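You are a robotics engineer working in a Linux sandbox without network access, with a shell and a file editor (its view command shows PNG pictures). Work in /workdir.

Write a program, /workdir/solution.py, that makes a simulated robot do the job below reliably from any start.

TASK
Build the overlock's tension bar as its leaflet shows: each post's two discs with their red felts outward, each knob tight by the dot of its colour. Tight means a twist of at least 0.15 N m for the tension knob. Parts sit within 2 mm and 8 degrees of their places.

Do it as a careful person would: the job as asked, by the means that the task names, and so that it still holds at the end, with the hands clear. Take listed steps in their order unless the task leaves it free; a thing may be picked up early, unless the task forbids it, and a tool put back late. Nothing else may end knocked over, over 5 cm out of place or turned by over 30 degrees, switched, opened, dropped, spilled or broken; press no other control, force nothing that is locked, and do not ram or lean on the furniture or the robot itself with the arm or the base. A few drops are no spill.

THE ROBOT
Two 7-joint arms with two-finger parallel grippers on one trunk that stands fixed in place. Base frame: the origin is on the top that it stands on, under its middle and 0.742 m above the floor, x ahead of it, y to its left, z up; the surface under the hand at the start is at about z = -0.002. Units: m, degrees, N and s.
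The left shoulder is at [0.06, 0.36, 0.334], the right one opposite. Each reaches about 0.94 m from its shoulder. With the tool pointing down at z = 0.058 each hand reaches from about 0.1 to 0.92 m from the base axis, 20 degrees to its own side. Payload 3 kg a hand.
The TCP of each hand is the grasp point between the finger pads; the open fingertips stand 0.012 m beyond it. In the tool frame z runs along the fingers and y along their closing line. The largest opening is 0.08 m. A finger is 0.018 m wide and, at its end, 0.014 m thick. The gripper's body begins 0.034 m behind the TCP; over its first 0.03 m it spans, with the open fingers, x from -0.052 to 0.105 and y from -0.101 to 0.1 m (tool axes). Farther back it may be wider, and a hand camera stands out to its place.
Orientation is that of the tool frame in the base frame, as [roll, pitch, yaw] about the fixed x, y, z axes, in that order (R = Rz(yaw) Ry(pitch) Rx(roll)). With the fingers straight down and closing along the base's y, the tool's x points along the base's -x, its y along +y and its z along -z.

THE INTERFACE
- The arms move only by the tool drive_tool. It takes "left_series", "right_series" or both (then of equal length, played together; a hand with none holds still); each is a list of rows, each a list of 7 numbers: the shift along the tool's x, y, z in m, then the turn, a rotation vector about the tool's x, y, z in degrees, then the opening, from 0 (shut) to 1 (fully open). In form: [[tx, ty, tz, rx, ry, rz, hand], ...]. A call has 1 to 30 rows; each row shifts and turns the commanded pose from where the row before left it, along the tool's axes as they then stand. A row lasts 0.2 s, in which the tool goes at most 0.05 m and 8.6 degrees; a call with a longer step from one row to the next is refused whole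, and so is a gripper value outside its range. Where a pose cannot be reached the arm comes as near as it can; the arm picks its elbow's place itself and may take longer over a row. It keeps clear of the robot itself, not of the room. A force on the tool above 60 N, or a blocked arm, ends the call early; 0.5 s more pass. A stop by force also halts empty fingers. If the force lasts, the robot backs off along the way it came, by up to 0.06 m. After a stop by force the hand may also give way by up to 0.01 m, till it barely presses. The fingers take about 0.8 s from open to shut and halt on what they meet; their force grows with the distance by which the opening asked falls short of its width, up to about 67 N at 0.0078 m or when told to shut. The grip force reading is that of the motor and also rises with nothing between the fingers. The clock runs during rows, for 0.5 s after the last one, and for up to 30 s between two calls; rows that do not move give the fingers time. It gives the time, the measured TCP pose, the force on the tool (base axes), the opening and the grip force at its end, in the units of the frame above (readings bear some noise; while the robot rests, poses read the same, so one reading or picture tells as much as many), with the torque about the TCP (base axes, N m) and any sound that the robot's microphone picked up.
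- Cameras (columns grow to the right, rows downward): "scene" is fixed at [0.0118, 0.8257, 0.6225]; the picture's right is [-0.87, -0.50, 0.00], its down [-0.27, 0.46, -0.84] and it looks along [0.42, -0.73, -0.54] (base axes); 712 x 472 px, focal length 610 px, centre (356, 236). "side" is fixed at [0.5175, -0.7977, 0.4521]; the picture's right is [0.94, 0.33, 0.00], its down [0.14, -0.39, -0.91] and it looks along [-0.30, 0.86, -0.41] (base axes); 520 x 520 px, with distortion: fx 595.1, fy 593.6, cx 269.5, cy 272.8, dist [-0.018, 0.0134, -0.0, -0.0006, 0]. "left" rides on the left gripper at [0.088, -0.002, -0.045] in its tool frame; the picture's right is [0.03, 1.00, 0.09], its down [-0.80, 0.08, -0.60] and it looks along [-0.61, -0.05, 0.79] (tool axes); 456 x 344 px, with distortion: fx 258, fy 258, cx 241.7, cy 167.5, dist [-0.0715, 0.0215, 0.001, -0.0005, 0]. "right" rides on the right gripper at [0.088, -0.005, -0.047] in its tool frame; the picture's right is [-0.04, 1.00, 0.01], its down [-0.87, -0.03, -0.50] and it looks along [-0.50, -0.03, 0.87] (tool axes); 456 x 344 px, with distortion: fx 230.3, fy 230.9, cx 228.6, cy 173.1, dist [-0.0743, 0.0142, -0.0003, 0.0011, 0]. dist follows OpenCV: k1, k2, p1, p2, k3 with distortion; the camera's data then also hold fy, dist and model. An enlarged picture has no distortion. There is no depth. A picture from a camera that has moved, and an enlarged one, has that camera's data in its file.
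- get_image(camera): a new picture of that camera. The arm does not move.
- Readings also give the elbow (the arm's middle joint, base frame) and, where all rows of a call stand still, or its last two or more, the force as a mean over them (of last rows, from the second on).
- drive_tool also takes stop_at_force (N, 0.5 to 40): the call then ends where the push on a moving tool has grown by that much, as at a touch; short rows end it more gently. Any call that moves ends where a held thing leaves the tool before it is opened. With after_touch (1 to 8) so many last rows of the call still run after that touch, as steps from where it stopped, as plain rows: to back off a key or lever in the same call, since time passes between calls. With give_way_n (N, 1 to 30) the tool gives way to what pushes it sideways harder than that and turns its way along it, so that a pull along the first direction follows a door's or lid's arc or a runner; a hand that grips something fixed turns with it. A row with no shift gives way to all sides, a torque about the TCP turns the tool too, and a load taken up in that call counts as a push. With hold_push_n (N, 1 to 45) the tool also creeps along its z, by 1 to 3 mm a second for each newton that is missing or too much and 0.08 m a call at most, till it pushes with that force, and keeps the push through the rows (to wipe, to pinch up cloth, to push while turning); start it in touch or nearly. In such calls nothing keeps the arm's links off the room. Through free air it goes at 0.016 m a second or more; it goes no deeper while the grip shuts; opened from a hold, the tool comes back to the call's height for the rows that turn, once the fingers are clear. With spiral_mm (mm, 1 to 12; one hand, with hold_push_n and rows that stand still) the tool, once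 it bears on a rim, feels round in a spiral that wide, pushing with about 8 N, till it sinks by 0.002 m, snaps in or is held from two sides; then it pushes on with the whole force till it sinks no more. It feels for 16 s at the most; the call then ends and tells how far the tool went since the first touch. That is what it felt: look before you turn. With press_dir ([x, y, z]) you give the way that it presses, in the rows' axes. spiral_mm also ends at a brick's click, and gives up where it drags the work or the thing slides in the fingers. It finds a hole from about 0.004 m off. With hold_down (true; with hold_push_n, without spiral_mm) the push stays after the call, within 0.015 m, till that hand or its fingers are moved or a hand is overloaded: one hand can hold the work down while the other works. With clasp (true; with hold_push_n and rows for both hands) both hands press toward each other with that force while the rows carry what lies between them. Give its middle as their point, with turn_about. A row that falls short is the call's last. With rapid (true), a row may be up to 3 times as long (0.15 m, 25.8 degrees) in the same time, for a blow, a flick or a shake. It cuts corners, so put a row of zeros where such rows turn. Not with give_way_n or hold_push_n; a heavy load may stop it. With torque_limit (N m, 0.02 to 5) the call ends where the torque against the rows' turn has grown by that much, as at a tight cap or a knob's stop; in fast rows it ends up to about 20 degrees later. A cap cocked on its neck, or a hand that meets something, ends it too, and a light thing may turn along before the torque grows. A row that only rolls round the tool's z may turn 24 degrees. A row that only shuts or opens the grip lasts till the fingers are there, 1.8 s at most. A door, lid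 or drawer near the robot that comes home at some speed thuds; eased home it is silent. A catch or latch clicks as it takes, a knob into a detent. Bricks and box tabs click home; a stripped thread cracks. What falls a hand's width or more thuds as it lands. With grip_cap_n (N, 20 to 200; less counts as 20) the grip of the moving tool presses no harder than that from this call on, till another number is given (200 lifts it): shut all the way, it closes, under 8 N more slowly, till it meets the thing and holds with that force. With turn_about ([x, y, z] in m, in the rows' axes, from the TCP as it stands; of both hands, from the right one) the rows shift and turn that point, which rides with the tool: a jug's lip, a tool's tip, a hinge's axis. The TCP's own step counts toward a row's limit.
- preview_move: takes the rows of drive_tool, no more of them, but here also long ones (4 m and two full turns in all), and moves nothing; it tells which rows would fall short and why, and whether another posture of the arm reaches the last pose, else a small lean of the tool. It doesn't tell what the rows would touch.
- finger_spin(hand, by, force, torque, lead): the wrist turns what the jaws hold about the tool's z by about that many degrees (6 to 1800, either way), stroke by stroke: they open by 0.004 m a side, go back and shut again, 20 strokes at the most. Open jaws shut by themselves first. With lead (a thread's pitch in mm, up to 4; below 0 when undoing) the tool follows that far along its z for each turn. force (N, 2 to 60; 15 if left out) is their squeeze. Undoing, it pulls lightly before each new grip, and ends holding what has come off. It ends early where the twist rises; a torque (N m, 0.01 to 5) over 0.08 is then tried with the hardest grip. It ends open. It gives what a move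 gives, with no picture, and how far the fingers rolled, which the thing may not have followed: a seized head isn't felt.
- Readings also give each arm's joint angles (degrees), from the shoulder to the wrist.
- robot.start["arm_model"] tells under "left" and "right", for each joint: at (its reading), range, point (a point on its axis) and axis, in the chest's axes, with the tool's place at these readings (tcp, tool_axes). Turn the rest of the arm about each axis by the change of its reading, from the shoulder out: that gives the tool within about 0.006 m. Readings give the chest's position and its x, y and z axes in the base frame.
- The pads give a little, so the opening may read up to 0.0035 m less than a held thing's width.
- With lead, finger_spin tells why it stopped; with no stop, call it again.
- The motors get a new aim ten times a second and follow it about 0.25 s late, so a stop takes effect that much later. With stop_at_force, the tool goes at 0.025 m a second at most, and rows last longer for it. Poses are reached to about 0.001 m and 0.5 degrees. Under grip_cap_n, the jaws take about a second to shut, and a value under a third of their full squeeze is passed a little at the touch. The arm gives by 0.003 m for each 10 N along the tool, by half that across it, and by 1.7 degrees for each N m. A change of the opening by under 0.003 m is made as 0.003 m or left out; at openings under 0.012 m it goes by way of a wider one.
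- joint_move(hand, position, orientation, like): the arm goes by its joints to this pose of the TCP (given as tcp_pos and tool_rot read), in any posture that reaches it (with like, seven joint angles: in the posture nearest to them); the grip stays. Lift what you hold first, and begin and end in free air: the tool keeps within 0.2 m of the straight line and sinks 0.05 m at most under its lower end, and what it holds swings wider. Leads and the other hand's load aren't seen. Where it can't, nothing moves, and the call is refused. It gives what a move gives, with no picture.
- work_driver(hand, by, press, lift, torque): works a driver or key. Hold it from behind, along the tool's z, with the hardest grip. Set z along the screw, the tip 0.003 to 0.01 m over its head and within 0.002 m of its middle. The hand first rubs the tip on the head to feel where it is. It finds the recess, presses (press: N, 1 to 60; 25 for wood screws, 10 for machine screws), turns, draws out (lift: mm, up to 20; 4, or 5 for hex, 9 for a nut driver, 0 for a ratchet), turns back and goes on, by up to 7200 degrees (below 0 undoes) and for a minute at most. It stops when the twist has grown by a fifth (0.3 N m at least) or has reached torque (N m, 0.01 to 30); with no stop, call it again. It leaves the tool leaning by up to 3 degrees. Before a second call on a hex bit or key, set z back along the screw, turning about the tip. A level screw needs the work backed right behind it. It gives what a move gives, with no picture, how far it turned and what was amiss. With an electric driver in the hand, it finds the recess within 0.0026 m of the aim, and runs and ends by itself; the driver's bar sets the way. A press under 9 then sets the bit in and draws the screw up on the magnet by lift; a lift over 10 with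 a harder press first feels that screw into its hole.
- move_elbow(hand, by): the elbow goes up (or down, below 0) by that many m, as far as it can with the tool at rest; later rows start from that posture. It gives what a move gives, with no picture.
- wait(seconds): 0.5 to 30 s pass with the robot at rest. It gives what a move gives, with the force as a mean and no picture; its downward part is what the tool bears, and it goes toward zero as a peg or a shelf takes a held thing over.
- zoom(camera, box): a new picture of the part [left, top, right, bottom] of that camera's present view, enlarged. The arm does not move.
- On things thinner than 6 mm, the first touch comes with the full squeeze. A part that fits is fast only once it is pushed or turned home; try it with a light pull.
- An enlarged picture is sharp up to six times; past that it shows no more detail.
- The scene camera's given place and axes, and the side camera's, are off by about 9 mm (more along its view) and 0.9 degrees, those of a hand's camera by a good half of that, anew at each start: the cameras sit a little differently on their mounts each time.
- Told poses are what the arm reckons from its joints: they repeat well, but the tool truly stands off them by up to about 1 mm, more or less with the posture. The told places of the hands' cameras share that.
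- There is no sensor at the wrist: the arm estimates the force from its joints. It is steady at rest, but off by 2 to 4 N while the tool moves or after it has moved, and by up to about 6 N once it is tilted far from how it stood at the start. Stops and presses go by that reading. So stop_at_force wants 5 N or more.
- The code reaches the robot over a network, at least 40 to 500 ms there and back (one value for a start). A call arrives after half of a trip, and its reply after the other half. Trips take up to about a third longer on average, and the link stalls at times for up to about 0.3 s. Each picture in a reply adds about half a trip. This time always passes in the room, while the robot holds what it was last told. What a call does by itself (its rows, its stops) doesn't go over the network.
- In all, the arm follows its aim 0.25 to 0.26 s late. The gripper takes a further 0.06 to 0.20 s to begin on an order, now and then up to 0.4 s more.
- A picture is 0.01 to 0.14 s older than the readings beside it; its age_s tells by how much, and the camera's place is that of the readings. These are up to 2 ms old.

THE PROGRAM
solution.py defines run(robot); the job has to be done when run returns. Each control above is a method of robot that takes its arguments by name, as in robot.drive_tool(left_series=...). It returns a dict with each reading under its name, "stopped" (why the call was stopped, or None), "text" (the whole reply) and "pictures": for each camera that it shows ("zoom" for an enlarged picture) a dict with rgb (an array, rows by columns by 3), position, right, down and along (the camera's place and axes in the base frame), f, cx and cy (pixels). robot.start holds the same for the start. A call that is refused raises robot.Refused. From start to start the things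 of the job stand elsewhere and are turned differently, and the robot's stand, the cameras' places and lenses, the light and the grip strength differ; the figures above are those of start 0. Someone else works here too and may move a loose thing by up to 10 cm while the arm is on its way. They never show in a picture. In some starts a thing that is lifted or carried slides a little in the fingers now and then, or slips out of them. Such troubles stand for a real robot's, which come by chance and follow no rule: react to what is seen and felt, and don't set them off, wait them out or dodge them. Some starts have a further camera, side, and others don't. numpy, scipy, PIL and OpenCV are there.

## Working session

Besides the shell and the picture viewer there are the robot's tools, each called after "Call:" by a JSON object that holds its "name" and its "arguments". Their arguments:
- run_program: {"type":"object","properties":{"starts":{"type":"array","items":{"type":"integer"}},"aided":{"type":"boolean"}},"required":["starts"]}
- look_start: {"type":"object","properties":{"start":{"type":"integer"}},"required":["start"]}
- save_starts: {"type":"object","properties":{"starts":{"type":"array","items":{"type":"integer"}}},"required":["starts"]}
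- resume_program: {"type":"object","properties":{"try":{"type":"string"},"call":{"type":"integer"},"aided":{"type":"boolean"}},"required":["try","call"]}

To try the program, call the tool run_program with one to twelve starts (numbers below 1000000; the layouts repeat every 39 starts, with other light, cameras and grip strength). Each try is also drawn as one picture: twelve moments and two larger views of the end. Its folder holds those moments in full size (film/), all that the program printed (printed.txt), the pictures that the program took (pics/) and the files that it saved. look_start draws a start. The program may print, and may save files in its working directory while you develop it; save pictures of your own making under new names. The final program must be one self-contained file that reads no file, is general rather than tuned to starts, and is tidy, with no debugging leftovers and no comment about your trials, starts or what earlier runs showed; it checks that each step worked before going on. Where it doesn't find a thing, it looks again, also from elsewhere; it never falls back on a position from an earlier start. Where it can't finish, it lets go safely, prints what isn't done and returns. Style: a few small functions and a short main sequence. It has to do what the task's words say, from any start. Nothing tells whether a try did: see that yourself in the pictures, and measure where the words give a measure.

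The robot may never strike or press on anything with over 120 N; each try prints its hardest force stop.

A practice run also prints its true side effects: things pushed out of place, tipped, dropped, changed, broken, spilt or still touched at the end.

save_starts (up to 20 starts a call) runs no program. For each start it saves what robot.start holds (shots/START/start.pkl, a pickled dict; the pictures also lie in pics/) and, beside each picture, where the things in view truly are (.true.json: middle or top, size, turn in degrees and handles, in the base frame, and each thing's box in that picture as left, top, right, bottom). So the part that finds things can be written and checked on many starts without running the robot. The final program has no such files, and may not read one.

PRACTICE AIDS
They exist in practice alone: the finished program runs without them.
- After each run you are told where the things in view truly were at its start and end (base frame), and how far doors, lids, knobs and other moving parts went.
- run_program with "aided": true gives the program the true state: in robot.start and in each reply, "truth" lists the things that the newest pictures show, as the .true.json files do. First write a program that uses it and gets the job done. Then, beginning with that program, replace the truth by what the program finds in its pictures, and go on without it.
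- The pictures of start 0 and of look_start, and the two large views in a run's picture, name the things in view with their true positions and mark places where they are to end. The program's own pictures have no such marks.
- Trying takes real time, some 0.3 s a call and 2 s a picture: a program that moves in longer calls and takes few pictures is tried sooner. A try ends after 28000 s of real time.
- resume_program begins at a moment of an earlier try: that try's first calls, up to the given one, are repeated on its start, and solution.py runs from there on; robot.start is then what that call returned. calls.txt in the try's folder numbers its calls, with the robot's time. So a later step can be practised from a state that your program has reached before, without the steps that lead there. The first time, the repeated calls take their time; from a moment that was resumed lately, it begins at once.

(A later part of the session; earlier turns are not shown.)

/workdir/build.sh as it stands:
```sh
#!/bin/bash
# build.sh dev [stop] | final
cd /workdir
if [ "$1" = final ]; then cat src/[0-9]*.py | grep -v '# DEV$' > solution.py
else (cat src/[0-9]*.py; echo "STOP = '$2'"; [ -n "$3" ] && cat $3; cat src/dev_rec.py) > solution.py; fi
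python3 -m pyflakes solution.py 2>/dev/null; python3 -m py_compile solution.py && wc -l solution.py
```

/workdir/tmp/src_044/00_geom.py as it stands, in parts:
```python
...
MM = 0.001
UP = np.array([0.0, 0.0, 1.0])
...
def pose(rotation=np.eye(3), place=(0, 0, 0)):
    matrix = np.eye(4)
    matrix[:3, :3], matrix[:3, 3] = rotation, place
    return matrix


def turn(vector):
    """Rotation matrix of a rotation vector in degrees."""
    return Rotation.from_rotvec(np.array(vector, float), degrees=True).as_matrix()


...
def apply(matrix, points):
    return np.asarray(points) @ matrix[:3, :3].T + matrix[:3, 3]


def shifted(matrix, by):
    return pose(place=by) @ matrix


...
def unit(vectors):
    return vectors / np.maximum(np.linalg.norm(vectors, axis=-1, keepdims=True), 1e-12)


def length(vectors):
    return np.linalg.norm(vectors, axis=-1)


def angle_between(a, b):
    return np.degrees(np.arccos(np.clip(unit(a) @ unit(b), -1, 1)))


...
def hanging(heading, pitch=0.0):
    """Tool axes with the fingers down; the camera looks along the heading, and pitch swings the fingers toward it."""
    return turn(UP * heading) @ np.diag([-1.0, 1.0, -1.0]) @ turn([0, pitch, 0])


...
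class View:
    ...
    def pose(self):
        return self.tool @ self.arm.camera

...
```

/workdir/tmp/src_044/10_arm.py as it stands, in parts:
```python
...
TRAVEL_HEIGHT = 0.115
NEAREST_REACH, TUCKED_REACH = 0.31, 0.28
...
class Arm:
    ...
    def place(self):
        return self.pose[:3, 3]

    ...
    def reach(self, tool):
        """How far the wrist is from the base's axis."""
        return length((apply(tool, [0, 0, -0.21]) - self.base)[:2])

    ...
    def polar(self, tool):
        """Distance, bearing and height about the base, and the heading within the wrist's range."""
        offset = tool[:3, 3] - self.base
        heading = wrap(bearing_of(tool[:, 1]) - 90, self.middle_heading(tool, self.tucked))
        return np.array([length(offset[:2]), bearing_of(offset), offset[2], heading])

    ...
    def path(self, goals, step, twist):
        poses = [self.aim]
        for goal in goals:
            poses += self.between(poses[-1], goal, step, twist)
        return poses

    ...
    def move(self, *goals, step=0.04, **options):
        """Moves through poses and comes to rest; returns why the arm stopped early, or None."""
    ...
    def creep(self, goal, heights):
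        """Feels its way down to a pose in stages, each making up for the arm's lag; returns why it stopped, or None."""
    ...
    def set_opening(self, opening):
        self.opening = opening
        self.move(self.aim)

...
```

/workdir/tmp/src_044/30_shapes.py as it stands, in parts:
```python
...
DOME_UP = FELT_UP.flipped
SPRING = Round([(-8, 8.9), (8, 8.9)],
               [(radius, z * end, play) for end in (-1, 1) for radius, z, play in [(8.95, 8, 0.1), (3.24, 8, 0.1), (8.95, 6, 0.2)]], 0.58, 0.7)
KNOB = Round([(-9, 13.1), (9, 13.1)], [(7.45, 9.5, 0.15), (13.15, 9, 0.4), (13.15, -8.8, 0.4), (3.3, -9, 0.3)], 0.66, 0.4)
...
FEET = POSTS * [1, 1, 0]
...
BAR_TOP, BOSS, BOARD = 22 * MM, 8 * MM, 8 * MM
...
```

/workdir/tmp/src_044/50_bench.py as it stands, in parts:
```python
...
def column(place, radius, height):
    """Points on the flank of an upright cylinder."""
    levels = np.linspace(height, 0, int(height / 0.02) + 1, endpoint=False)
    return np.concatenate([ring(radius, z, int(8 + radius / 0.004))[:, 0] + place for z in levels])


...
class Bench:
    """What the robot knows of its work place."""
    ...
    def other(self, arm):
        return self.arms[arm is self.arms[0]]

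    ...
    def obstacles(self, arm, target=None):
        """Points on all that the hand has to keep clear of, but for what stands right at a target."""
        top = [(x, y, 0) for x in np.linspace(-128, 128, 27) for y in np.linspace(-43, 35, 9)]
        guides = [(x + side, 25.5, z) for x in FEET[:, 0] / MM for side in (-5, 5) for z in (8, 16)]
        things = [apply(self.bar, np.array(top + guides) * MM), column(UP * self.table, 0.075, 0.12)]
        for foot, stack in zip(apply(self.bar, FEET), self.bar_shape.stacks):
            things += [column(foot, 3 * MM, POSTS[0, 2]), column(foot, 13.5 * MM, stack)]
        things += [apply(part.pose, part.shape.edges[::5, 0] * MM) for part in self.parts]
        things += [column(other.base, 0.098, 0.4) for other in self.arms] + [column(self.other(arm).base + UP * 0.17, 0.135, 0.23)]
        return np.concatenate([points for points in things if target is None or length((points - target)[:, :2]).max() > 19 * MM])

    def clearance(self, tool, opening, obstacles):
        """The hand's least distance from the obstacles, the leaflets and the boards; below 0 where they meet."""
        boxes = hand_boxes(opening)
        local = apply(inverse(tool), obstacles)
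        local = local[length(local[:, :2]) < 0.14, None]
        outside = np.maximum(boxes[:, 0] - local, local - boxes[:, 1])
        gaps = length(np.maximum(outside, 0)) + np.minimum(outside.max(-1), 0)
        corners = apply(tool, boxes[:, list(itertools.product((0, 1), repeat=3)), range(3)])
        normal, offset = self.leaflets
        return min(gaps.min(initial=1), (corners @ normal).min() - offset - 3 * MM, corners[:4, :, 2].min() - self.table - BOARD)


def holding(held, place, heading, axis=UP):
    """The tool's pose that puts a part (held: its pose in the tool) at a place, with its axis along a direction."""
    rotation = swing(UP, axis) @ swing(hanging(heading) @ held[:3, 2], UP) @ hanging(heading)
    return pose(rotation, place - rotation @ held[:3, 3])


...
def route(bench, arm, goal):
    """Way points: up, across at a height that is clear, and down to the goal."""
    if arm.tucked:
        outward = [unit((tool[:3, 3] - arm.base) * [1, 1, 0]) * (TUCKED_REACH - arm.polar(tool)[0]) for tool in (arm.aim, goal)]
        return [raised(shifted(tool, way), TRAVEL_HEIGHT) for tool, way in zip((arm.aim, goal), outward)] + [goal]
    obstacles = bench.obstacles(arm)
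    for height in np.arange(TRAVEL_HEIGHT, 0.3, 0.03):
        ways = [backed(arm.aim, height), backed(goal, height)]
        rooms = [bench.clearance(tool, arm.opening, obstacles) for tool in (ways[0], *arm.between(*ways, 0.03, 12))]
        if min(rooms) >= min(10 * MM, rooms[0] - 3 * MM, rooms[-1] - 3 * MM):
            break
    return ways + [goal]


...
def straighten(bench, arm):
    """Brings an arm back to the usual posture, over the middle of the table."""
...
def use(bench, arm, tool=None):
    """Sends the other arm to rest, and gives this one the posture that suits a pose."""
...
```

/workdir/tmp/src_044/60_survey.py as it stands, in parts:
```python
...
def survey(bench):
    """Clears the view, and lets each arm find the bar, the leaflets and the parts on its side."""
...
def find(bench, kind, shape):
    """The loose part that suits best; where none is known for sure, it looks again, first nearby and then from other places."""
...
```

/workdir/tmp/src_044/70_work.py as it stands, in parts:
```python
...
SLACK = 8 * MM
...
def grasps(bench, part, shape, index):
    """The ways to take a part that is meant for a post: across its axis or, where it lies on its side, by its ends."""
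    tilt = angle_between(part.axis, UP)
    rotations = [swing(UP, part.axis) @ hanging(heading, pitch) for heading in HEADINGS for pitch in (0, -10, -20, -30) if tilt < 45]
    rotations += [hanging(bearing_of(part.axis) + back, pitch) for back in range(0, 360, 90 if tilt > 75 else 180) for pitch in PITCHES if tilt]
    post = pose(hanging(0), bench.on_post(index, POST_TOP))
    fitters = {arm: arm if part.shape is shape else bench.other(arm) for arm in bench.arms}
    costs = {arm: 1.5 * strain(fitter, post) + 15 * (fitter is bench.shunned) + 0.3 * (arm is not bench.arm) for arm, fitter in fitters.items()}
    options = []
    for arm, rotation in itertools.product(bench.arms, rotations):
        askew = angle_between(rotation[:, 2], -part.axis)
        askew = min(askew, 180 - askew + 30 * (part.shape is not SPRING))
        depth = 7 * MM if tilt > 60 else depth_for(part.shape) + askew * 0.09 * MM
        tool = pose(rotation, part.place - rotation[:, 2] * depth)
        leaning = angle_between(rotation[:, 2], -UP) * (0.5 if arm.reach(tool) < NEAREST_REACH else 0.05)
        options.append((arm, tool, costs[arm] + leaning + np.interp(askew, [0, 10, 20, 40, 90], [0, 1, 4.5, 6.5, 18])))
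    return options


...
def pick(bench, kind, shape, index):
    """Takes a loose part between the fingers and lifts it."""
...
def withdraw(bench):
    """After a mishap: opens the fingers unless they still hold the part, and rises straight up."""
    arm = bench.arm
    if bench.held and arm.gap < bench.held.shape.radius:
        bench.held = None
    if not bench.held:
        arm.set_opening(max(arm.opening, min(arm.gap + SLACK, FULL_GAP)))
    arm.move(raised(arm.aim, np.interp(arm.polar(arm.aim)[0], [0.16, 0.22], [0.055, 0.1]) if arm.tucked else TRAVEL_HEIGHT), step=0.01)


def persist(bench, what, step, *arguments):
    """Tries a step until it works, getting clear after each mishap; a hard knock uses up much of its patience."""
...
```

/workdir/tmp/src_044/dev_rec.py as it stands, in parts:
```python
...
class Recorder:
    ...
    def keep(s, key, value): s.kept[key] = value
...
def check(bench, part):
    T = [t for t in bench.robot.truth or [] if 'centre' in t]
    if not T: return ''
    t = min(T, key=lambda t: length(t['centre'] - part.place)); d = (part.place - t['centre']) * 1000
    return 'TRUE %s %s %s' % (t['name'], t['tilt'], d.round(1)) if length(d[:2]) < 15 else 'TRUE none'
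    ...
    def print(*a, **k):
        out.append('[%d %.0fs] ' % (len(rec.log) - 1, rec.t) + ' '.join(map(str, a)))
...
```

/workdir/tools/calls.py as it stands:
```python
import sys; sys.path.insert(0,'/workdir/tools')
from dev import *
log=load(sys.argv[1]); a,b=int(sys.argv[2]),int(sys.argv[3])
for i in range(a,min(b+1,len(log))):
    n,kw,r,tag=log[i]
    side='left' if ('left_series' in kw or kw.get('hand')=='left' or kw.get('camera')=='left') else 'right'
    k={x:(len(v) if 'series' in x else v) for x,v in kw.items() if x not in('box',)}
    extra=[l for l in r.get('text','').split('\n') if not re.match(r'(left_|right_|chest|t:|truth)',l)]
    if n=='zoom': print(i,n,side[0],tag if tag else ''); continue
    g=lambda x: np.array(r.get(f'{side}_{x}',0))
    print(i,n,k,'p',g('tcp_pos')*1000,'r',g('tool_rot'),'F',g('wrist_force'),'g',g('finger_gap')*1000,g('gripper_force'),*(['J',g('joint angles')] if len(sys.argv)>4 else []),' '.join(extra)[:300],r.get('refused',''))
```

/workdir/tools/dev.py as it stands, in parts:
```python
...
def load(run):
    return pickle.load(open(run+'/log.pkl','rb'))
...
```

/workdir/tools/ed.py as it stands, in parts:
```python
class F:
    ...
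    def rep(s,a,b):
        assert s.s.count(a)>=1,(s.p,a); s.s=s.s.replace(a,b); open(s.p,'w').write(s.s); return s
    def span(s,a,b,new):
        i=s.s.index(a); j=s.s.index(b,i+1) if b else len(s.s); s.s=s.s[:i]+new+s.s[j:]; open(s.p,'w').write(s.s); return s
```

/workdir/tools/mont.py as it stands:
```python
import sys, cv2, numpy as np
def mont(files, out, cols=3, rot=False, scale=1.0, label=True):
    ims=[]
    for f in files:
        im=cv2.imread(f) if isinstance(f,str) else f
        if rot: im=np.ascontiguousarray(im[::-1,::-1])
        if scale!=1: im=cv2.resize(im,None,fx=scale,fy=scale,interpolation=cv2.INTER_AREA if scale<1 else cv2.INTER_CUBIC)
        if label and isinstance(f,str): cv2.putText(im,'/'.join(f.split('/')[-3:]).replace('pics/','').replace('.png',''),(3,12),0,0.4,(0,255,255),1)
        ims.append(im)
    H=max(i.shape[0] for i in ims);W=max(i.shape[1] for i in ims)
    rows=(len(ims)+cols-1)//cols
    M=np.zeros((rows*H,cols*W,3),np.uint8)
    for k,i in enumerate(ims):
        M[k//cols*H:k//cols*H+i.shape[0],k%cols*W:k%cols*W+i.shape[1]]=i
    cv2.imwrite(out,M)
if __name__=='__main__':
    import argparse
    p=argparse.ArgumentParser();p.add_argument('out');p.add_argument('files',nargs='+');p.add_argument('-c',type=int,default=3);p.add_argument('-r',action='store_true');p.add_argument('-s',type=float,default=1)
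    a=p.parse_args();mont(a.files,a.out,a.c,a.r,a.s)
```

```bash
cd /workdir && python3 tools/calls.py runs/048_start21 70 96 J | sed 's/  */ /g; s/{.hand.*} p/ p/; s/ F \[.*\] g [0-9. ]* J/ J/; s/hand out of reach, approached as far as the arm can//' | cut -c1-230 | sed -n '1,8p;20,27p'; python3 - <<'E'
import sys; sys.path.insert(0,'/workdir/tools')
from dev import *
log=load('/workdir/runs/046_start21'); print(log[75][2]['text'])
E
grep -l "preview_move" tmp/*.py | head -20
```

```text
70 drive_tool {'right_series': 9} p [ 312.4 -147.9 189.3] r [-179.8 -0.1 -59.8] J [ 30.1 -24.4 11.8 167.5 8. 36.5 -85.7] right joints allow a turn about the tool's z of: [240.0, -170.0] 
71 joint_move  p [ 267.9 -183.2 111.9] r [-179.1 0.9 56.7] J [ 81.3 12.3 -47.6 147.8 -158.3 -26.7 -42.2] 
72 joint_move  p [ 306.9 -474.8 112.3] r [-179.3 0.9 -25. ] J [ 21.1 13.2 -53.8 148.5 -154.7 -26.9 -30. ] 
73 drive_tool {'right_series': 6} p [ 313.7 -478.4 113.8] r [-179.5 6.8 -25. ] J [ 5.1 15.9 -35.1 142.1 -163.2 -32.8 -19.2] right : row 3 (row 3: joint 5, 6 at its end (1 is at the shoulder); short by 0.001 m and 3.0 degrees) righ
74 drive_tool {'right_series': 2} p [ 313.7 -478.3 113.7] r [-179.6 6.8 -25. ] J [ 5.2 15.9 -35.2 142.1 -163.2 -32.8 -19.3] right joints allow a turn about the tool's z of: [140.0, -190.0] 
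75 joint_move  p [ 307.5 -475.7 112.5] r [-179.2 1.2 -24.9] J [ 18.7 13.1 -51.3 147.9 -155.8 -27.2 -29. ] 
76 drive_tool {'right_series': 7} p [ 312.5 -478. 113.4] r [-179.5 6.9 -24.9] J [ 4.5 15.9 -34.4 142.2 -163.5 -32.7 -19.1] right : row 3 (row 3: joint 5, 6 at its end (1 is at the shoulder); short by 0.002 m and 7.0 degrees) right
77 drive_tool {'right_series': 2} p [ 313.3 -477.9 113.8] r [-179.5 6.9 -24.9] J [ 4.6 15.9 -34.5 142.1 -163.5 -32.9 -19. ] right joints allow a turn about the tool's z of: [130.0, -190.0] 
89 drive_tool {'right_series': 3} p [ 312. -478.8 113. ] r [-179.7 7.4 -39.9] J [ -1.9 15.3 -29.3 142.1 -163.5 -32.9 -5.4] right : row 1 (row 1: joint 5, 6 at its end (1 is at the shoulder); short by 0.007 m and 6.0 degrees) right
90 drive_tool {'right_series': 2} p [ 312.8 -479.3 114.7] r [-179.4 6.9 -39.9] J [ -2.1 14.8 -29.4 142.3 -163.4 -32.6 -5.7] right joints allow a turn about the tool's z of: [120.0, -200.0] 
91 joint_move  p [ 268.1 -182.9 112.6] r [-179.1 0.8 56.8] J [ 83. 12.5 -49.6 147.9 -157.2 -26.8 -43.5] 
92 joint_move  p [ 309.5 -150.5 191.4] r [-180. -0.1 -95. ] J [ 39.7 -25.2 0.4 168.1 0.2 37.1 -45.1] 
93 drive_tool {'right_series': 18} p [ 421.5 -552.6 418.8] r [179.8 -0.1 152.3] J [ -9.2 -28.2 -15.9 132.9 -7.4 74.6 6.5] right joints allow a turn about the tool's z of: [120.0, -270.0] 
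94 drive_tool {'left_series': 30} p [ 544. -180.8 320.8] r [-179.9 7.6 38.6] J [ 22.8 39.4 35.4 69.9 -14.3 76.7 -86.5] left joints allow a turn about the tool's z of: [130.0, -220.0] 
95 drive_tool {'left_series': 15} p [ 448.7 -308.9 305.3] r [179.9 9. 12.7] J [ 49.1 60.4 26.9 30.6 -14.4 93.9 -104.4] left : row 5 (row 5: the arm is stretched; short by 0.021 m and 3.0 degrees) left joints allow a turn about the
96 drive_tool {'left_series': 11} p [ 422.2 -330.1 261. ] r [-180. 11.5 7.9] J [ 53.3 65.2 22. 27.4 -9. 92.8 -108.6] left : row 3 (row 3: the arm is stretched; short by 0.011 m and 1.0 degrees) left joints allow a turn about the t
right hand would fall short: row 6, 7, 8, 9, 10, 11, 12, 13, 14, 15, 16, 17, 18, 19, 20 (row 6: the arm would meet the robot's body; short by 0.004 m and 0.0 degrees; no clear posture reaches the last pose from here)
tmp/final_v1.py
tmp/sol.py
tmp/t_prev.py
```

```bash
cd /workdir && cat > tmp/exp_near.py <<'E'
def scan(*a, **k): pass
def run(robot):
    bench = Bench(robot); survey(bench)
    L, R = bench.arms; res = {}
    for arm in (R, L):
      for bearing in (-30, 0, 30, 60):
        out = turn(UP * bearing)[:, 0]
        use(bench, arm, pose(hanging(180 + bearing), R.base + out * 0.2))
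        if arm is L and bearing == -30: straighten(bench, L)
        arm.set_opening(0.026)
        for pitch in (-10, -15, -20, -25, -30):
          for off in (0,) if arm is R else (0, -15, 15):
            rot = hanging(180 + bearing + off, pitch); row = []
            at = lambda d, h: pose(rot, R.base + out * d + UP * (bench.table + 0.008 + h) - rot[:, 2] * 0.013)
            for d in (0.14, 0.13, 0.12, 0.11, 0.10):
                if arm is R: way = [pose(hanging(180 + bearing), R.base + out * 0.2 + UP * 0.06), at(d + 0.02, 0.02), at(d, 0)]
                else: way = [at(d + 0.04, 0.09), at(d + 0.02, 0.02), at(d, 0)]
                rows = next(r for r in (arm.rows(way, 0.03 * c, 10 * c) for c in itertools.count(1, 0.5)) if len(r) <= 30)
                t = robot.preview_move(**{arm.side + '_series': rows})['text']; res[arm.side, bearing, pitch, off, d] = t
                row.append('OK' if 'fall short' not in t else 'no' if 'no clear posture' in t else 'alt')
                if row[-1] == 'no' and 'stretched' not in t: break
            print("X", arm.side, bearing, pitch, off, *row, t[t.find('(row'):][:110])
    robot.keep('res', res)
E
./build.sh dev x tmp/exp_near.py
```

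```text
1526 solution.py
```

Call:
{"name": "run_program", "arguments": {"starts": [21], "aided": true}}

```text
start 21: the program ran to its end; ended at 212 s after 303 calls; force stops 0; side effects: none; picture: runs/049_start21/film.png
truly, at the start (base frame, m): tension bar middle [0.298, 0.067, 0.022], turned 133.0 degrees; tension disc middle [0.34, -0.142, 0.01], turned -72.0 degrees; tension disc middle [0.429, -0.134, 0.01], turned 82.0 degrees; needle spring middle [0.428, 0.366, 0.007], turned 16.0 degrees; tension disc middle [0.433, -0.186, 0.01], turned 82.0 degrees; tension disc middle [0.344, -0.194, 0.01], turned 106.0 degrees; needle spring middle [0.29, 0.395, 0.007], turned -175.0 degrees; tension disc middle [0.349, -0.246, 0.01], turned 115.0 degrees; tension disc middle [0.439, -0.238, 0.01], turned 78.0 degrees; looper spring middle [0.326, 0.252, 0.007], turned -109.0 degrees; tension disc middle [0.443, -0.29, 0.01], turned 107.0 degrees; tension disc middle [0.354, -0.298, 0.01], turned 114.0 degrees; looper spring middle [0.449, 0.28, 0.007], turned 94.0 degrees; tension knob middle [0.36, 0.308, 0.009], turned 82.0 degrees; tension knob middle [0.429, 0.44, 0.009], turned 37.0 degrees; tension knob middle [0.528, -0.295, 0.001], turned -85.0 degrees
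truly, at the end (base frame, m): tension bar middle [0.298, 0.067, 0.022], turned 133.0 degrees; tension disc middle [0.34, -0.142, 0.01], turned -72.0 degrees; tension disc middle [0.429, -0.134, 0.01], turned 82.0 degrees; needle spring middle [0.428, 0.366, 0.007], turned 16.0 degrees; tension disc middle [0.433, -0.186, 0.01], turned 82.0 degrees; tension disc middle [0.344, -0.194, 0.01], turned 106.0 degrees; needle spring middle [0.29, 0.395, 0.007], turned -175.0 degrees; tension disc middle [0.349, -0.246, 0.01], turned 115.0 degrees; tension disc middle [0.439, -0.238, 0.01], turned 78.0 degrees; looper spring middle [0.326, 0.252, 0.007], turned -109.0 degrees; tension disc middle [0.443, -0.29, 0.01], turned 107.0 degrees; tension disc middle [0.354, -0.298, 0.01], turned 114.0 degrees; looper spring middle [0.449, 0.28, 0.007], turned 94.0 degrees; tension knob middle [0.36, 0.308, 0.009], turned 82.0 degrees; tension knob middle [0.429, 0.44, 0.009], turned 37.0 degrees; tension knob middle [0.528, -0.295, 0.001], turned -85.0 degrees
real 137 s [303 200s] X left 60 -30 15 OK OK no (row 21: the arm would meet the robot's body; short by 0.006 m
```

```bash
cd /workdir && grep " X " runs/049*/out.txt | sed 's/  */ /g; s/^\[[0-9 s]*\] X//; s/the arm would meet//; s/(1 is at the shoulder)//; s/; short by.*//' | cut -c1-100
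```

```text
 right -30 -10 0 OK no (row 6:  the robot's body
 right -30 -15 0 OK no (row 6:  the robot's body
 right -30 -20 0 OK OK no (row 7:  the robot's body
 right -30 -25 0 OK OK OK no (row 7:  the robot's body
 right -30 -30 0 OK OK OK no (row 7:  the robot's body
 right 0 -10 0 no (row 6:  the robot's body
 right 0 -15 0 OK no (row 6:  the robot's body
 right 0 -20 0 OK OK no (row 7:  the robot's body
 right 0 -25 0 OK OK no (row 7:  the robot's body
 right 0 -30 0 OK OK OK no (row 7:  the robot's body
 right 30 -10 0 no (row 6:  the robot's body
 right 30 -15 0 OK no (row 6:  the robot's body
 right 30 -20 0 OK no (row 7:  the robot's body
 right 30 -25 0 OK OK no (row 7:  the robot's body
 right 30 -30 0 OK OK OK no (row 7:  the robot's body
 right 60 -10 0 no (row 6:  the robot's body
 right 60 -15 0 OK no (row 6:  the robot's body
 right 60 -20 0 OK no (row 6:  the robot's body
 right 60 -25 0 OK OK no (row 7:  the robot's body
 right 60 -30 0 OK OK OK no (row 7:  the robot's body
 left -30 -10 0 no no (row 25:  the other arm
 left -30 -10 -15 no no (row 24:  the other arm
 left -30 -10 15 no (row 25:  the other arm
 left -30 -15 0 no no no no (row 25:  the other arm
 left -30 -15 -15 no no no (row 24:  the other arm
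 left -30 -15 15 no no no (row 25:  the other arm
 left -30 -20 0 no no no no no (row 25: the arm is stretched
 left -30 -20 -15 no no no no no (row 24: the arm is stretched
 left -30 -20 15 no no no no no (row 25: the arm is stretched
 left -30 -25 0 no no no no no (row 24: the arm is stretched
 left -30 -25 -15 no no no no no (row 24: the arm is stretched
 left -30 -25 15 no no no no no (row 25: the arm is stretched
 left -30 -30 0 no no no no no (row 24: the arm is stretched
 left -30 -30 -15 no no no no no (row 23: the arm is stretched
 left -30 -30 15 no no no no no (row 24: the arm is stretched
 left 0 -10 0 no (row 26:  the robot's body
 left 0 -10 -15 no (row 26:  the robot's body
 left 0 -10 15 no (row 25:  the robot's body
 left 0 -15 0 OK no (row 26:  the robot's body
 left 0 -15 -15 OK no (row 26:  the robot's body
 left 0 -15 15 OK no (row 26:  the robot's body
 left 0 -20 0 OK no (row 26:  the robot's body
 left 0 -20 -15 OK no (row 26:  the robot's body
 left 0 -20 15 OK no (row 26:  the robot's body
 left 0 -25 0 OK OK no (row 26:  the robot's body
 left 0 -25 -15 OK OK no (row 26:  the robot's body
 left 0 -25 15 OK OK no (row 26:  the robot's body
 left 0 -30 0 OK OK OK no (row 26:  the robot's body
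 left 0 -30 -15 OK OK OK no (row 26:  the robot's body
 left 0 -30 15 OK OK no (row 26:  the robot's body
 left 30 -10 0 no (row 22:  the robot's body
 left 30 -10 -15 no (row 22:  the robot's body
 left 30 -10 15 no (row 22:  the robot's body
 left 30 -15 0 OK no (row 22:  the robot's body
 left 30 -15 -15 no (row 22:  the robot's body
 left 30 -15 15 no (row 22:  the robot's body
 left 30 -20 0 OK no (row 22:  the robot's body
 left 30 -20 -15 OK no (row 22:  the robot's body
 left 30 -20 15 OK no (row 22:  the robot's body
 left 30 -25 0 OK OK no (row 23:  the robot's body
 left 30 -25 -15 OK OK no (row 23:  the robot's body
 left 30 -25 15 OK OK no (row 23:  the robot's body
 left 30 -30 0 OK OK OK no (row 23:  the robot's body
 left 30 -30 -15 OK OK no (row 23:  the robot's body
 left 30 -30 15 OK OK no (row 23:  the robot's body
 left 60 -10 0 no (row 21:  the robot's body
 left 60 -10 -15 no (row 21:  the robot's body
 left 60 -10 15 no (row 21:  the robot's body
 left 60 -15 0 OK no (row 21:  the robot's body
 left 60 -15 -15 no (row 21:  the robot's body
 left 60 -15 15 no (row 21:  the robot's body
 left 60 -20 0 OK no (row 21:  the robot's body
 left 60 -20 -15 OK no (row 21:  the robot's body
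 left 60 -20 15 OK no (row 21:  the robot's body
 left 60 -25 0 OK OK no (row 21:  the robot's body
 left 60 -25 -15 OK OK no (row 21:  the robot's body
 left 60 -25 15 OK OK no (row 21:  the robot's body
 left 60 -30 0 OK OK OK no (row 22:  the robot's body
 left 60 -30 -15 OK OK no (row 21:  the robot's body
 left 60 -30 15 OK OK no (row 21:  the robot's body
```

```bash
cd /workdir && python3 - <<'E'
import sys; sys.path.insert(0,'tools')
from ed import *
F('50').span('''        outward = [unit((tool''','''    obstacles = bench.obstacles(arm)
    for height''','''        angles = [arm.polar(tool)[1::2] * arm.sign for tool in (arm.aim, goal)]
        return [arm.at(TUCKED_REACH, bearing, TRAVEL_HEIGHT, heading - bearing) for bearing, heading in angles] + [goal]
''')
F('50').rep('''        return min(gaps.min(initial=1), (corners @ normal).min() - offset - 3 * MM, corners[:4, :, 2].min() - self.table - BOARD)''',
'''        height = corners[:4, :, 2].min() - self.table
        return min(gaps.min(initial=1), (corners @ normal).min() - offset - 3 * MM, max(height - BOARD, min(height, MM)))''')
F('50').rep('''"""The hand's least distance from the obstacles, the leaflets and the boards; below 0 where they meet."""''','''"""The hand's least distance from the obstacles, the leaflets and the table, where a board may lie; below 0 where they meet."""''')
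F('50').rep('column(other.base, 0.098, 0.4)','column(other.base, 0.095, 0.4)')
F('70').rep('for pitch in (0, -10, -20, -30) if','for pitch in (0, -10, -20, -25, -30) if')
F('70').rep('(0.5 if arm.reach(tool) < NEAREST_REACH else 0.05)','(0.3 if arm.reach(tool) < NEAREST_REACH else 0.05)')
F('70').rep('''if arm.tucked else TRAVEL_HEIGHT), step=0.01)
''','''if arm.tucked else TRAVEL_HEIGHT), step=0.01)
    if arm.reach(arm.aim) > 0.72 and arm.place[2] > TRAVEL_HEIGHT - 0.02:
        arm.move(shifted(arm.aim, ([0.3, 0, 0] - arm.place) * [0.3, 0.3, 0]), step=0.02)
''')
F('70').rep('''unless they still hold the part, and rises straight up."""''','''unless they still hold the part, rises straight up, and draws in a stretched arm."""''')
F('00').rep('''the camera looks along the heading, and pitch swings the fingers toward it."""''','''the camera looks along the heading, and pitch swings the fingers toward the camera's side."""''')
E
grep -n "option\|tucked" src/50_bench.py | grep DEV
cat > tmp/exp_near.py <<'E'
_grasps, _force = grasps, []
def grasps(bench, part, shape, index):
    o = _grasps(bench, part, shape, index)
    return [(a, t, c - 5) for a, t, c in o if 24 < angle_between(t[:3, 2], -UP) < 26 and t[2, 0] < 0] if _force else o
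def stage(bench, kind, shape, d):
    _force[:] = [1]
    bench.parts.sort(key=lambda p: p.axis is not UP)
    for p in bench.parts:
        if p.axis is not UP: p.score -= 0.5
    try:
        if not bench.held: pick(bench, kind, shape, 0)
    finally: _force[:] = []
    arm, held = bench.arm, bench.held
    places = np.array([p.place for p in bench.parts] + list(apply(bench.bar, FEET)))
    spot = lambda b, r: arm.base + turn(UP * b)[:, 0] * r
    b = max(np.arange(-60, 31, 10) * arm.sign, key=lambda b: min(length((places - spot(b, 0.2))[:, :2]).min(), 0.1) + np.random.rand() * 0.01)
    tool = holding(held.pose, spot(b, d) + UP * (bench.table + held.shape.half + 1 * MM), 180 + b)
    use(bench, arm, tool); arm.move(*route(bench, arm, shifted(tool, UP * 0.03)), step=0.02); print("X put", arm.creep(tool, (0.014, 0)), b, d, apply(arm.pose, held.place))
    bench.held = None; arm.set_opening(2 * held.shape.radius + SLACK); arm.move(shifted(arm.aim, UP * 0.03), step=0.01)
    scan(bench, 0.3, spot(b, d)[1], 0.15)
    near = [p for p in bench.parts if length((p.place - spot(b, d))[:2]) < 0.03]
    print("X staged", [(p.kind, round(length((p.place - arm.base)[:2]), 3), check(bench, p)) for p in near])
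    bench.spot = spot(b, d)
_find = find
def find(bench, kind, shape):
    near = [p for p in bench.parts if getattr(bench, 'spot', None) is not None and not _force and kind.endswith(p.kind) and length((p.place - bench.spot)[:2]) < 0.04]
    return near[0] if near else _find(bench, kind, shape)
def run(robot):
    bench = Bench(robot); survey(bench)
    ds = np.random.permutation([0.125, 0.13, 0.14])
    for i, (kind, shape) in enumerate((("disc", DOME_UP), ("black spring", SPRING), ("green knob", KNOB))):
        try:
            persist(bench, "X stage", stage, kind, shape, ds[i])
            persist(bench, "X mount", mount, kind, shape, i); print("X MOUNTED", kind)
        except Trouble as e: print("X FAIL", e)
    persist(bench, "X leave", leave)
E
./build.sh dev x tmp/exp_near.py
```

```text
139:    print("   tucked", arm.side, arm.joints)  # DEV
178:            print("  option", arm.side, "cost %.1f (best %.1f) reach %.2f lean %.0f room %.1f" % (costs[index], min(costs), arm.reach(tool), angle_between(tool[:3, 2], -UP), bench.clearance(tool, opening, obstacles[arm]) * 1000), arm.polar(tool))  # DEV
1542 solution.py
```

Call:
{"name": "run_program", "arguments": {"starts": [21,22,26,45], "aided": true}}

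```text
start 21: the program ran to its end; ended at 494 s after 324 calls; force stops 0; side effects: none; picture: runs/050_start21/film.png
truly, at the start (base frame, m): tension bar middle [0.298, 0.067, 0.022], turned 133.0 degrees; tension disc middle [0.34, -0.142, 0.01], turned -72.0 degrees; tension disc middle [0.429, -0.134, 0.01], turned 82.0 degrees; needle spring middle [0.428, 0.366, 0.007], turned 16.0 degrees; tension disc middle [0.433, -0.186, 0.01], turned 82.0 degrees; tension disc middle [0.344, -0.194, 0.01], turned 106.0 degrees; needle spring middle [0.29, 0.395, 0.007], turned -175.0 degrees; tension disc middle [0.349, -0.246, 0.01], turned 115.0 degrees; tension disc middle [0.439, -0.238, 0.01], turned 78.0 degrees; looper spring middle [0.326, 0.252, 0.007], turned -109.0 degrees; tension disc middle [0.443, -0.29, 0.01], turned 107.0 degrees; tension disc middle [0.354, -0.298, 0.01], turned 114.0 degrees; looper spring middle [0.449, 0.28, 0.007], turned 94.0 degrees; tension knob middle [0.36, 0.308, 0.009], turned 82.0 degrees; tension knob middle [0.429, 0.44, 0.009], turned 37.0 degrees; tension knob middle [0.528, -0.295, 0.001], turned -85.0 degrees
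truly, at the end (base frame, m): tension bar middle [0.297, 0.068, 0.022], turned 133.0 degrees; tension disc middle [0.359, -0.001, 0.023], turned -104.0 degrees; tension disc middle [0.429, -0.134, 0.01], turned 82.0 degrees; needle spring middle [0.428, 0.366, 0.007], turned 16.0 degrees; tension disc middle [0.433, -0.186, 0.01], turned 82.0 degrees; tension disc middle [0.344, -0.194, 0.01], turned 106.0 degrees; needle spring middle [0.316, 0.044, 0.029], turned -170.0 degrees; tension disc middle [0.166, 0.271, -0.007], turned -45.0 degrees; tension disc middle [0.439, -0.238, 0.01], turned 78.0 degrees; looper spring middle [0.326, 0.252, 0.007], turned -109.0 degrees; tension disc middle [0.443, -0.29, 0.01], turned 107.0 degrees; tension disc middle [0.354, -0.298, 0.01], turned 114.0 degrees; looper spring middle [0.449, 0.28, 0.007], turned 94.0 degrees; tension knob middle [0.36, 0.308, 0.009], turned 82.0 degrees; tension knob middle [0.429, 0.44, 0.009], turned 37.0 degrees; tension knob middle [0.274, 0.089, 0.06], turned 90.0 degrees
real 363 s [323 487s] X MOUNTED green knob

start 22: the program ran to its end; ended at 469 s after 380 calls; force stops 0; side effects: none; picture: runs/050_start22/film.png
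truly, at the start (base frame, m): tension bar middle [0.32, 0.101, 0.03], turned 103.0 degrees; tension disc middle [0.209, 0.467, 0.019], turned -85.0 degrees; tension disc middle [0.295, 0.495, 0.019], turned -61.0 degrees; needle spring middle [0.384, -0.231, 0.016], turned -44.0 degrees; tension disc middle [0.311, 0.445, 0.019], turned -71.0 degrees; tension disc middle [0.225, 0.418, 0.019], turned 104.0 degrees; needle spring middle [0.348, -0.072, 0.016], turned 55.0 degrees; tension disc middle [0.241, 0.368, 0.019], turned -86.0 degrees; tension disc middle [0.326, 0.396, 0.019], turned -65.0 degrees; looper spring middle [0.491, -0.151, 0.016], turned -138.0 degrees; tension disc middle [0.343, 0.347, 0.019], turned -66.0 degrees; tension disc middle [0.257, 0.319, 0.019], turned -59.0 degrees; looper spring middle [0.374, -0.281, 0.008], turned -109.0 degrees; tension knob middle [0.416, -0.208, 0.017], turned 100.0 degrees; tension knob middle [0.505, -0.063, 0.017], turned -14.0 degrees; tension knob middle [0.525, -0.199, 0.017], turned -154.0 degrees
truly, at the end (base frame, m): tension bar middle [0.32, 0.102, 0.03], turned 103.0 degrees; tension disc middle [0.209, 0.467, 0.019], turned -85.0 degrees; tension disc middle [0.295, 0.495, 0.019], turned -61.0 degrees; needle spring middle [0.384, -0.231, 0.016], turned -44.0 degrees; tension disc middle [0.375, -0.039, 0.002], turned -48.0 degrees; tension disc middle [0.225, 0.417, 0.019], turned 104.0 degrees; needle spring middle [0.325, 0.071, 0.038], turned 125.0 degrees; tension disc middle [0.199, -0.385, 0.002], turned -52.0 degrees; tension disc middle [0.326, 0.395, 0.019], turned -65.0 degrees; looper spring middle [0.491, -0.151, 0.016], turned -138.0 degrees; tension disc middle [0.339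, 0.011, 0.032], turned -173.0 degrees; tension disc middle [0.257, 0.319, 0.019], turned -59.0 degrees; looper spring middle [0.374, -0.281, 0.008], turned -109.0 degrees; tension knob middle [0.416, -0.208, 0.017], turned 100.0 degrees; tension knob middle [0.505, -0.063, 0.017], turned -14.0 degrees; tension knob middle [0.31, 0.132, 0.069], turned -40.0 degrees
real 381 s [377 457s] X MOUNTED green knob

start 26: the program ran to its end; ended at 467 s after 347 calls; force stops 0; side effects: none; picture: runs/050_start26/film.png
truly, at the start (base frame, m): tension bar middle [0.256, 0.028, 0.029], turned -176.0 degrees; tension disc middle [0.35, -0.195, 0.018], turned -105.0 degrees; tension disc middle [0.44, -0.185, 0.018], turned 79.0 degrees; needle spring middle [0.397, 0.343, 0.015], turned 81.0 degrees; tension disc middle [0.446, -0.236, 0.018], turned -97.0 degrees; tension disc middle [0.356, -0.246, 0.018], turned -101.0 degrees; needle spring middle [0.296, 0.178, 0.015], turned -145.0 degrees; tension disc middle [0.362, -0.298, 0.018], turned -77.0 degrees; tension disc middle [0.451, -0.289, 0.018], turned -80.0 degrees; looper spring middle [0.293, -0.251, 0.007], turned 166.0 degrees; tension disc middle [0.457, -0.34, 0.018], turned 87.0 degrees; tension disc middle [0.367, -0.349, 0.018], turned 100.0 degrees; looper spring middle [0.328, 0.28, 0.015], turned 136.0 degrees; tension knob middle [0.441, 0.327, 0.016], turned -116.0 degrees; tension knob middle [0.412, -0.17, 0.016], turned -177.0 degrees; tension knob middle [0.362, 0.203, 0.016], turned -136.0 degrees
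truly, at the end (base frame, m): tension bar middle [0.255, 0.029, 0.029], turned -177.0 degrees; tension disc middle [0.191, 0.363, 0.001], turned 180.0 degrees; tension disc middle [0.44, -0.185, 0.018], turned 79.0 degrees; needle spring middle [0.397, 0.343, 0.015], turned 81.0 degrees; tension disc middle [0.446, -0.236, 0.018], turned -97.0 degrees; tension disc middle [0.356, -0.246, 0.018], turned -101.0 degrees; needle spring middle [0.286, 0.028, 0.037], turned 169.0 degrees; tension disc middle [0.348, 0.032, 0.031], turned -61.0 degrees; tension disc middle [0.451, -0.289, 0.018], turned -80.0 degrees; looper spring middle [0.293, -0.251, 0.007], turned 166.0 degrees; tension disc middle [0.457, -0.34, 0.018], turned 87.0 degrees; tension disc middle [0.367, -0.349, 0.018], turned 100.0 degrees; looper spring middle [0.328, 0.28, 0.015], turned 136.0 degrees; tension knob middle [0.441, 0.327, 0.016], turned -116.0 degrees; tension knob middle [0.412, -0.17, 0.016], turned -177.0 degrees; tension knob middle [0.225, 0.024, 0.067], turned -145.0 degrees
real 363 s [344 459s] X MOUNTED green knob

start 45: the program ran to its end; ended at 659 s after 374 calls; force stops 0; side effects: none; picture: runs/050_start45/film.png
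truly, at the start (base frame, m): tension bar middle [0.259, -0.081, 0.025], turned -178.0 degrees; tension disc middle [0.38, 0.34, 0.014], turned -111.0 degrees; tension disc middle [0.468, 0.323, 0.014], turned 77.0 degrees; needle spring middle [0.229, -0.217, 0.011], turned 175.0 degrees; tension disc middle [0.459, 0.273, 0.014], turned 86.0 degrees; tension disc middle [0.371, 0.289, 0.014], turned 86.0 degrees; needle spring middle [0.271, -0.395, 0.003], turned -17.0 degrees; tension disc middle [0.362, 0.238, 0.014], turned 76.0 degrees; tension disc middle [0.45, 0.222, 0.014], turned -113.0 degrees; looper spring middle [0.28, -0.276, 0.011], turned 66.0 degrees; tension disc middle [0.441, 0.171, 0.014], turned 58.0 degrees; tension disc middle [0.352, 0.187, 0.014], turned -84.0 degrees; looper spring middle [0.273, -0.316, 0.011], turned 5.0 degrees; tension knob middle [0.34, -0.379, 0.012], turned 136.0 degrees; tension knob middle [0.369, -0.299, 0.012], turned 10.0 degrees; tension knob middle [0.319, -0.204, 0.012], turned 57.0 degrees
truly, at the end (base frame, m): tension bar middle [0.259, -0.081, 0.025], turned -178.0 degrees; tension disc middle [0.38, 0.34, 0.014], turned -111.0 degrees; tension disc middle [0.468, 0.323, 0.014], turned 77.0 degrees; needle spring middle [0.289, -0.084, 0.033], turned 87.0 degrees; tension disc middle [0.459, 0.273, 0.014], turned 86.0 degrees; tension disc middle [0.371, 0.289, 0.014], turned 86.0 degrees; needle spring middle [0.271, -0.395, 0.003], turned -17.0 degrees; tension disc middle [0.175, -0.423, -0.003], turned 118.0 degrees; tension disc middle [0.45, 0.222, 0.014], turned -113.0 degrees; looper spring middle [0.28, -0.276, 0.011], turned 66.0 degrees; tension disc middle [0.441, 0.171, 0.014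], turned 58.0 degrees; tension disc middle [0.352, 0.187, 0.014], turned -84.0 degrees; looper spring middle [0.273, -0.316, 0.011], turned 5.0 degrees; tension knob middle [0.34, -0.379, 0.012], turned 136.0 degrees; tension knob middle [0.369, -0.299, 0.012], turned 10.0 degrees; tension knob middle [0.228, -0.085, 0.064], turned 150.0 degrees
real 431 s [371 648s] X MOUNTED green knob
```

```bash
cd /workdir && for d in runs/050*; do echo == $d; grep " X \|CRASH" $d/out.txt | sed 's/  */ /g; s/np.float64//g' | cut -c1-150 | uniq -f2 -c; done
```

```text
== runs/050_start21
      1 [137 184s] X put stopped in row 7 (left hand): the force on the tool changed by as much as was asked; the commanded pose now lies on the row's line, a
      1 [153 200s] X staged []
      1 [179 246s] X MOUNTED disc
      1 [201 288s] X put None 20 0.13 [0.1824 0.405 0. ]
      1 [217 305s] X staged [('black spring', (0.131), 'TRUE needle spring 0 [0.2 0.7 2.7]')]
      1 [253 372s] X MOUNTED black spring
      1 [275 415s] X put out of reach 30 0.125 [ 0.1706 -0.2961 0.0282]
      1 [291 431s] X staged [('green knob', (0.143), 'TRUE tension knob 0 [ 0.1 0.7 -2.2]')]
      1 [323 487s] X MOUNTED green knob
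== runs/050_start22
      1 [136 134s] X put stopped in row 7 (right hand): the force on the tool changed by as much as was asked; the commanded pose now lies on the row's line, 
      1 [150 150s] X staged []
      1 [201 220s] X mount: it slipped out of the fingers
      1 [240 270s] X MOUNTED disc
      1 [259 299s] X put out of reach 30 0.125 [ 0.1701 -0.2975 0.0356]
      1 [278 313s] X staged [('black spring', (0.128), 'TRUE needle spring 0 [0.9 0.1 0.4]')]
      1 [307 358s] X MOUNTED black spring
      1 [328 398s] X put None 40 0.13 [ 0.1593 -0.2768 0.0104]
      1 [345 412s] X staged [('green knob', (0.13), 'TRUE tension knob 0 [0.6 0.1 0.4]')]
      1 [377 457s] X MOUNTED green knob
== runs/050_start26
      1 [134 148s] X put out of reach 0 0.125 [0.1882 0.3599 0.0333]
      1 [153 164s] X staged []
      1 [183 212s] X MOUNTED disc
      1 [205 247s] X put None 10 0.14 [0.1978 0.3839 0.0068]
      1 [224 263s] X staged [('black spring', (0.141), 'TRUE needle spring 0 [ 1.4 -0.6 0.4]')]
      1 [231 288s] X mount: something keeps the fingers from it
      1 [269 347s] X MOUNTED black spring
      1 [291 385s] X put None -30 0.13 [ 0.1726 -0.4247 0.0084]
      1 [308 401s] X staged [('green knob', (0.13), 'TRUE tension knob 0 [ 1.2 -0.2 0.7]')]
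      1 [344 459s] X MOUNTED green knob
== runs/050_start45
      1 [128 200s] X put stopped in row 8 (right hand): the force on the tool changed by as much as was asked; the commanded pose now lies on the row's line, 
      1 [143 218s] X staged [('disc', (0.144), 'TRUE tension disc 0 [ 0.3 -0.5 1.6]')]
      1 [152 250s] X mount: the fingers did not close on it
      2 [160 264s] X mount: something keeps the fingers from it
      2 [181 297s] X mount: the fingers did not close on it
      1 [203 337s] X mount: something keeps the fingers from it
      1 [213 355s] X mount: the fingers did not close on it
      5 [215 360s] X mount: no hand can get there
      1 [225 376s] X FAIL X mount failed again and again
      1 [249 435s] X put None -30 0.13 [0.1728 0.2946 0.0034]
      1 [265 452s] X staged [('black spring', (0.131), 'TRUE needle spring 0 [0.5 0.4 0.6]')]
      1 [297 518s] X MOUNTED black spring
      1 [318 559s] X put out of reach 60 0.125 [ 0.1254 -0.2475 0.0359]
      1 [335 577s] X staged [('green knob', (0.121), 'TRUE tension knob 0 [ 0. -1.5 -0.5]')]
      1 [371 648s] X MOUNTED green knob
```

```bash
cd /workdir && ls && ls src tmp | head -80 && cat build.sh && wc -l src/*
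```

```text
__pycache__
build.sh
lib0.py
pics
runs
shots
solution.py
src
start0
tmp
tools
src:
00_geom.py
10_arm.py
20_edges.py
30_shapes.py
40_spots.py
50_bench.py
60_survey.py
70_work.py
80_main.py
dev_rec.py

tmp:
a.png
b.png
ba.pkl
ba.py
c.png
collect.py
d.py
exp.py
exp_common.py
exp_common2.py
exp_drop.py
exp_drop2.py
exp_fault.py
exp_near.py
exp_rel.py
exp_slide.py
exp_trunk.py
exp_twist.py
f.py
final_v1.py
gba.pkl
gba.py
held.pkl
held32.pkl
ik.py
ik2.py
ik3.py
lay.py
pg.py
sol.py
spr.py
spr2.py
src_028
src_032
src_033
src_038
src_041
src_044
t1.py
t2.py
t3.py
t4.py
t5.py
t_kind.py
t_prev.py
t_yaw.py
v.py
yel.py
#!/bin/bash
# build.sh dev [stop] | final
cd /workdir
if [ "$1" = final ]; then cat src/[0-9]*.py | grep -v '# DEV$' > solution.py
else (cat src/[0-9]*.py; echo "STOP = '$2'"; [ -n "$3" ] && cat $3; cat src/dev_rec.py) > solution.py; fi
python3 -m pyflakes solution.py 2>/dev/null; python3 -m py_compile solution.py && wc -l solution.py
  154 src/00_geom.py
  169 src/10_arm.py
  125 src/20_edges.py
   90 src/30_shapes.py
  161 src/40_spots.py
  182 src/50_bench.py
  136 src/60_survey.py
  402 src/70_work.py
   43 src/80_main.py
   43 src/dev_rec.py
 1505 total
```

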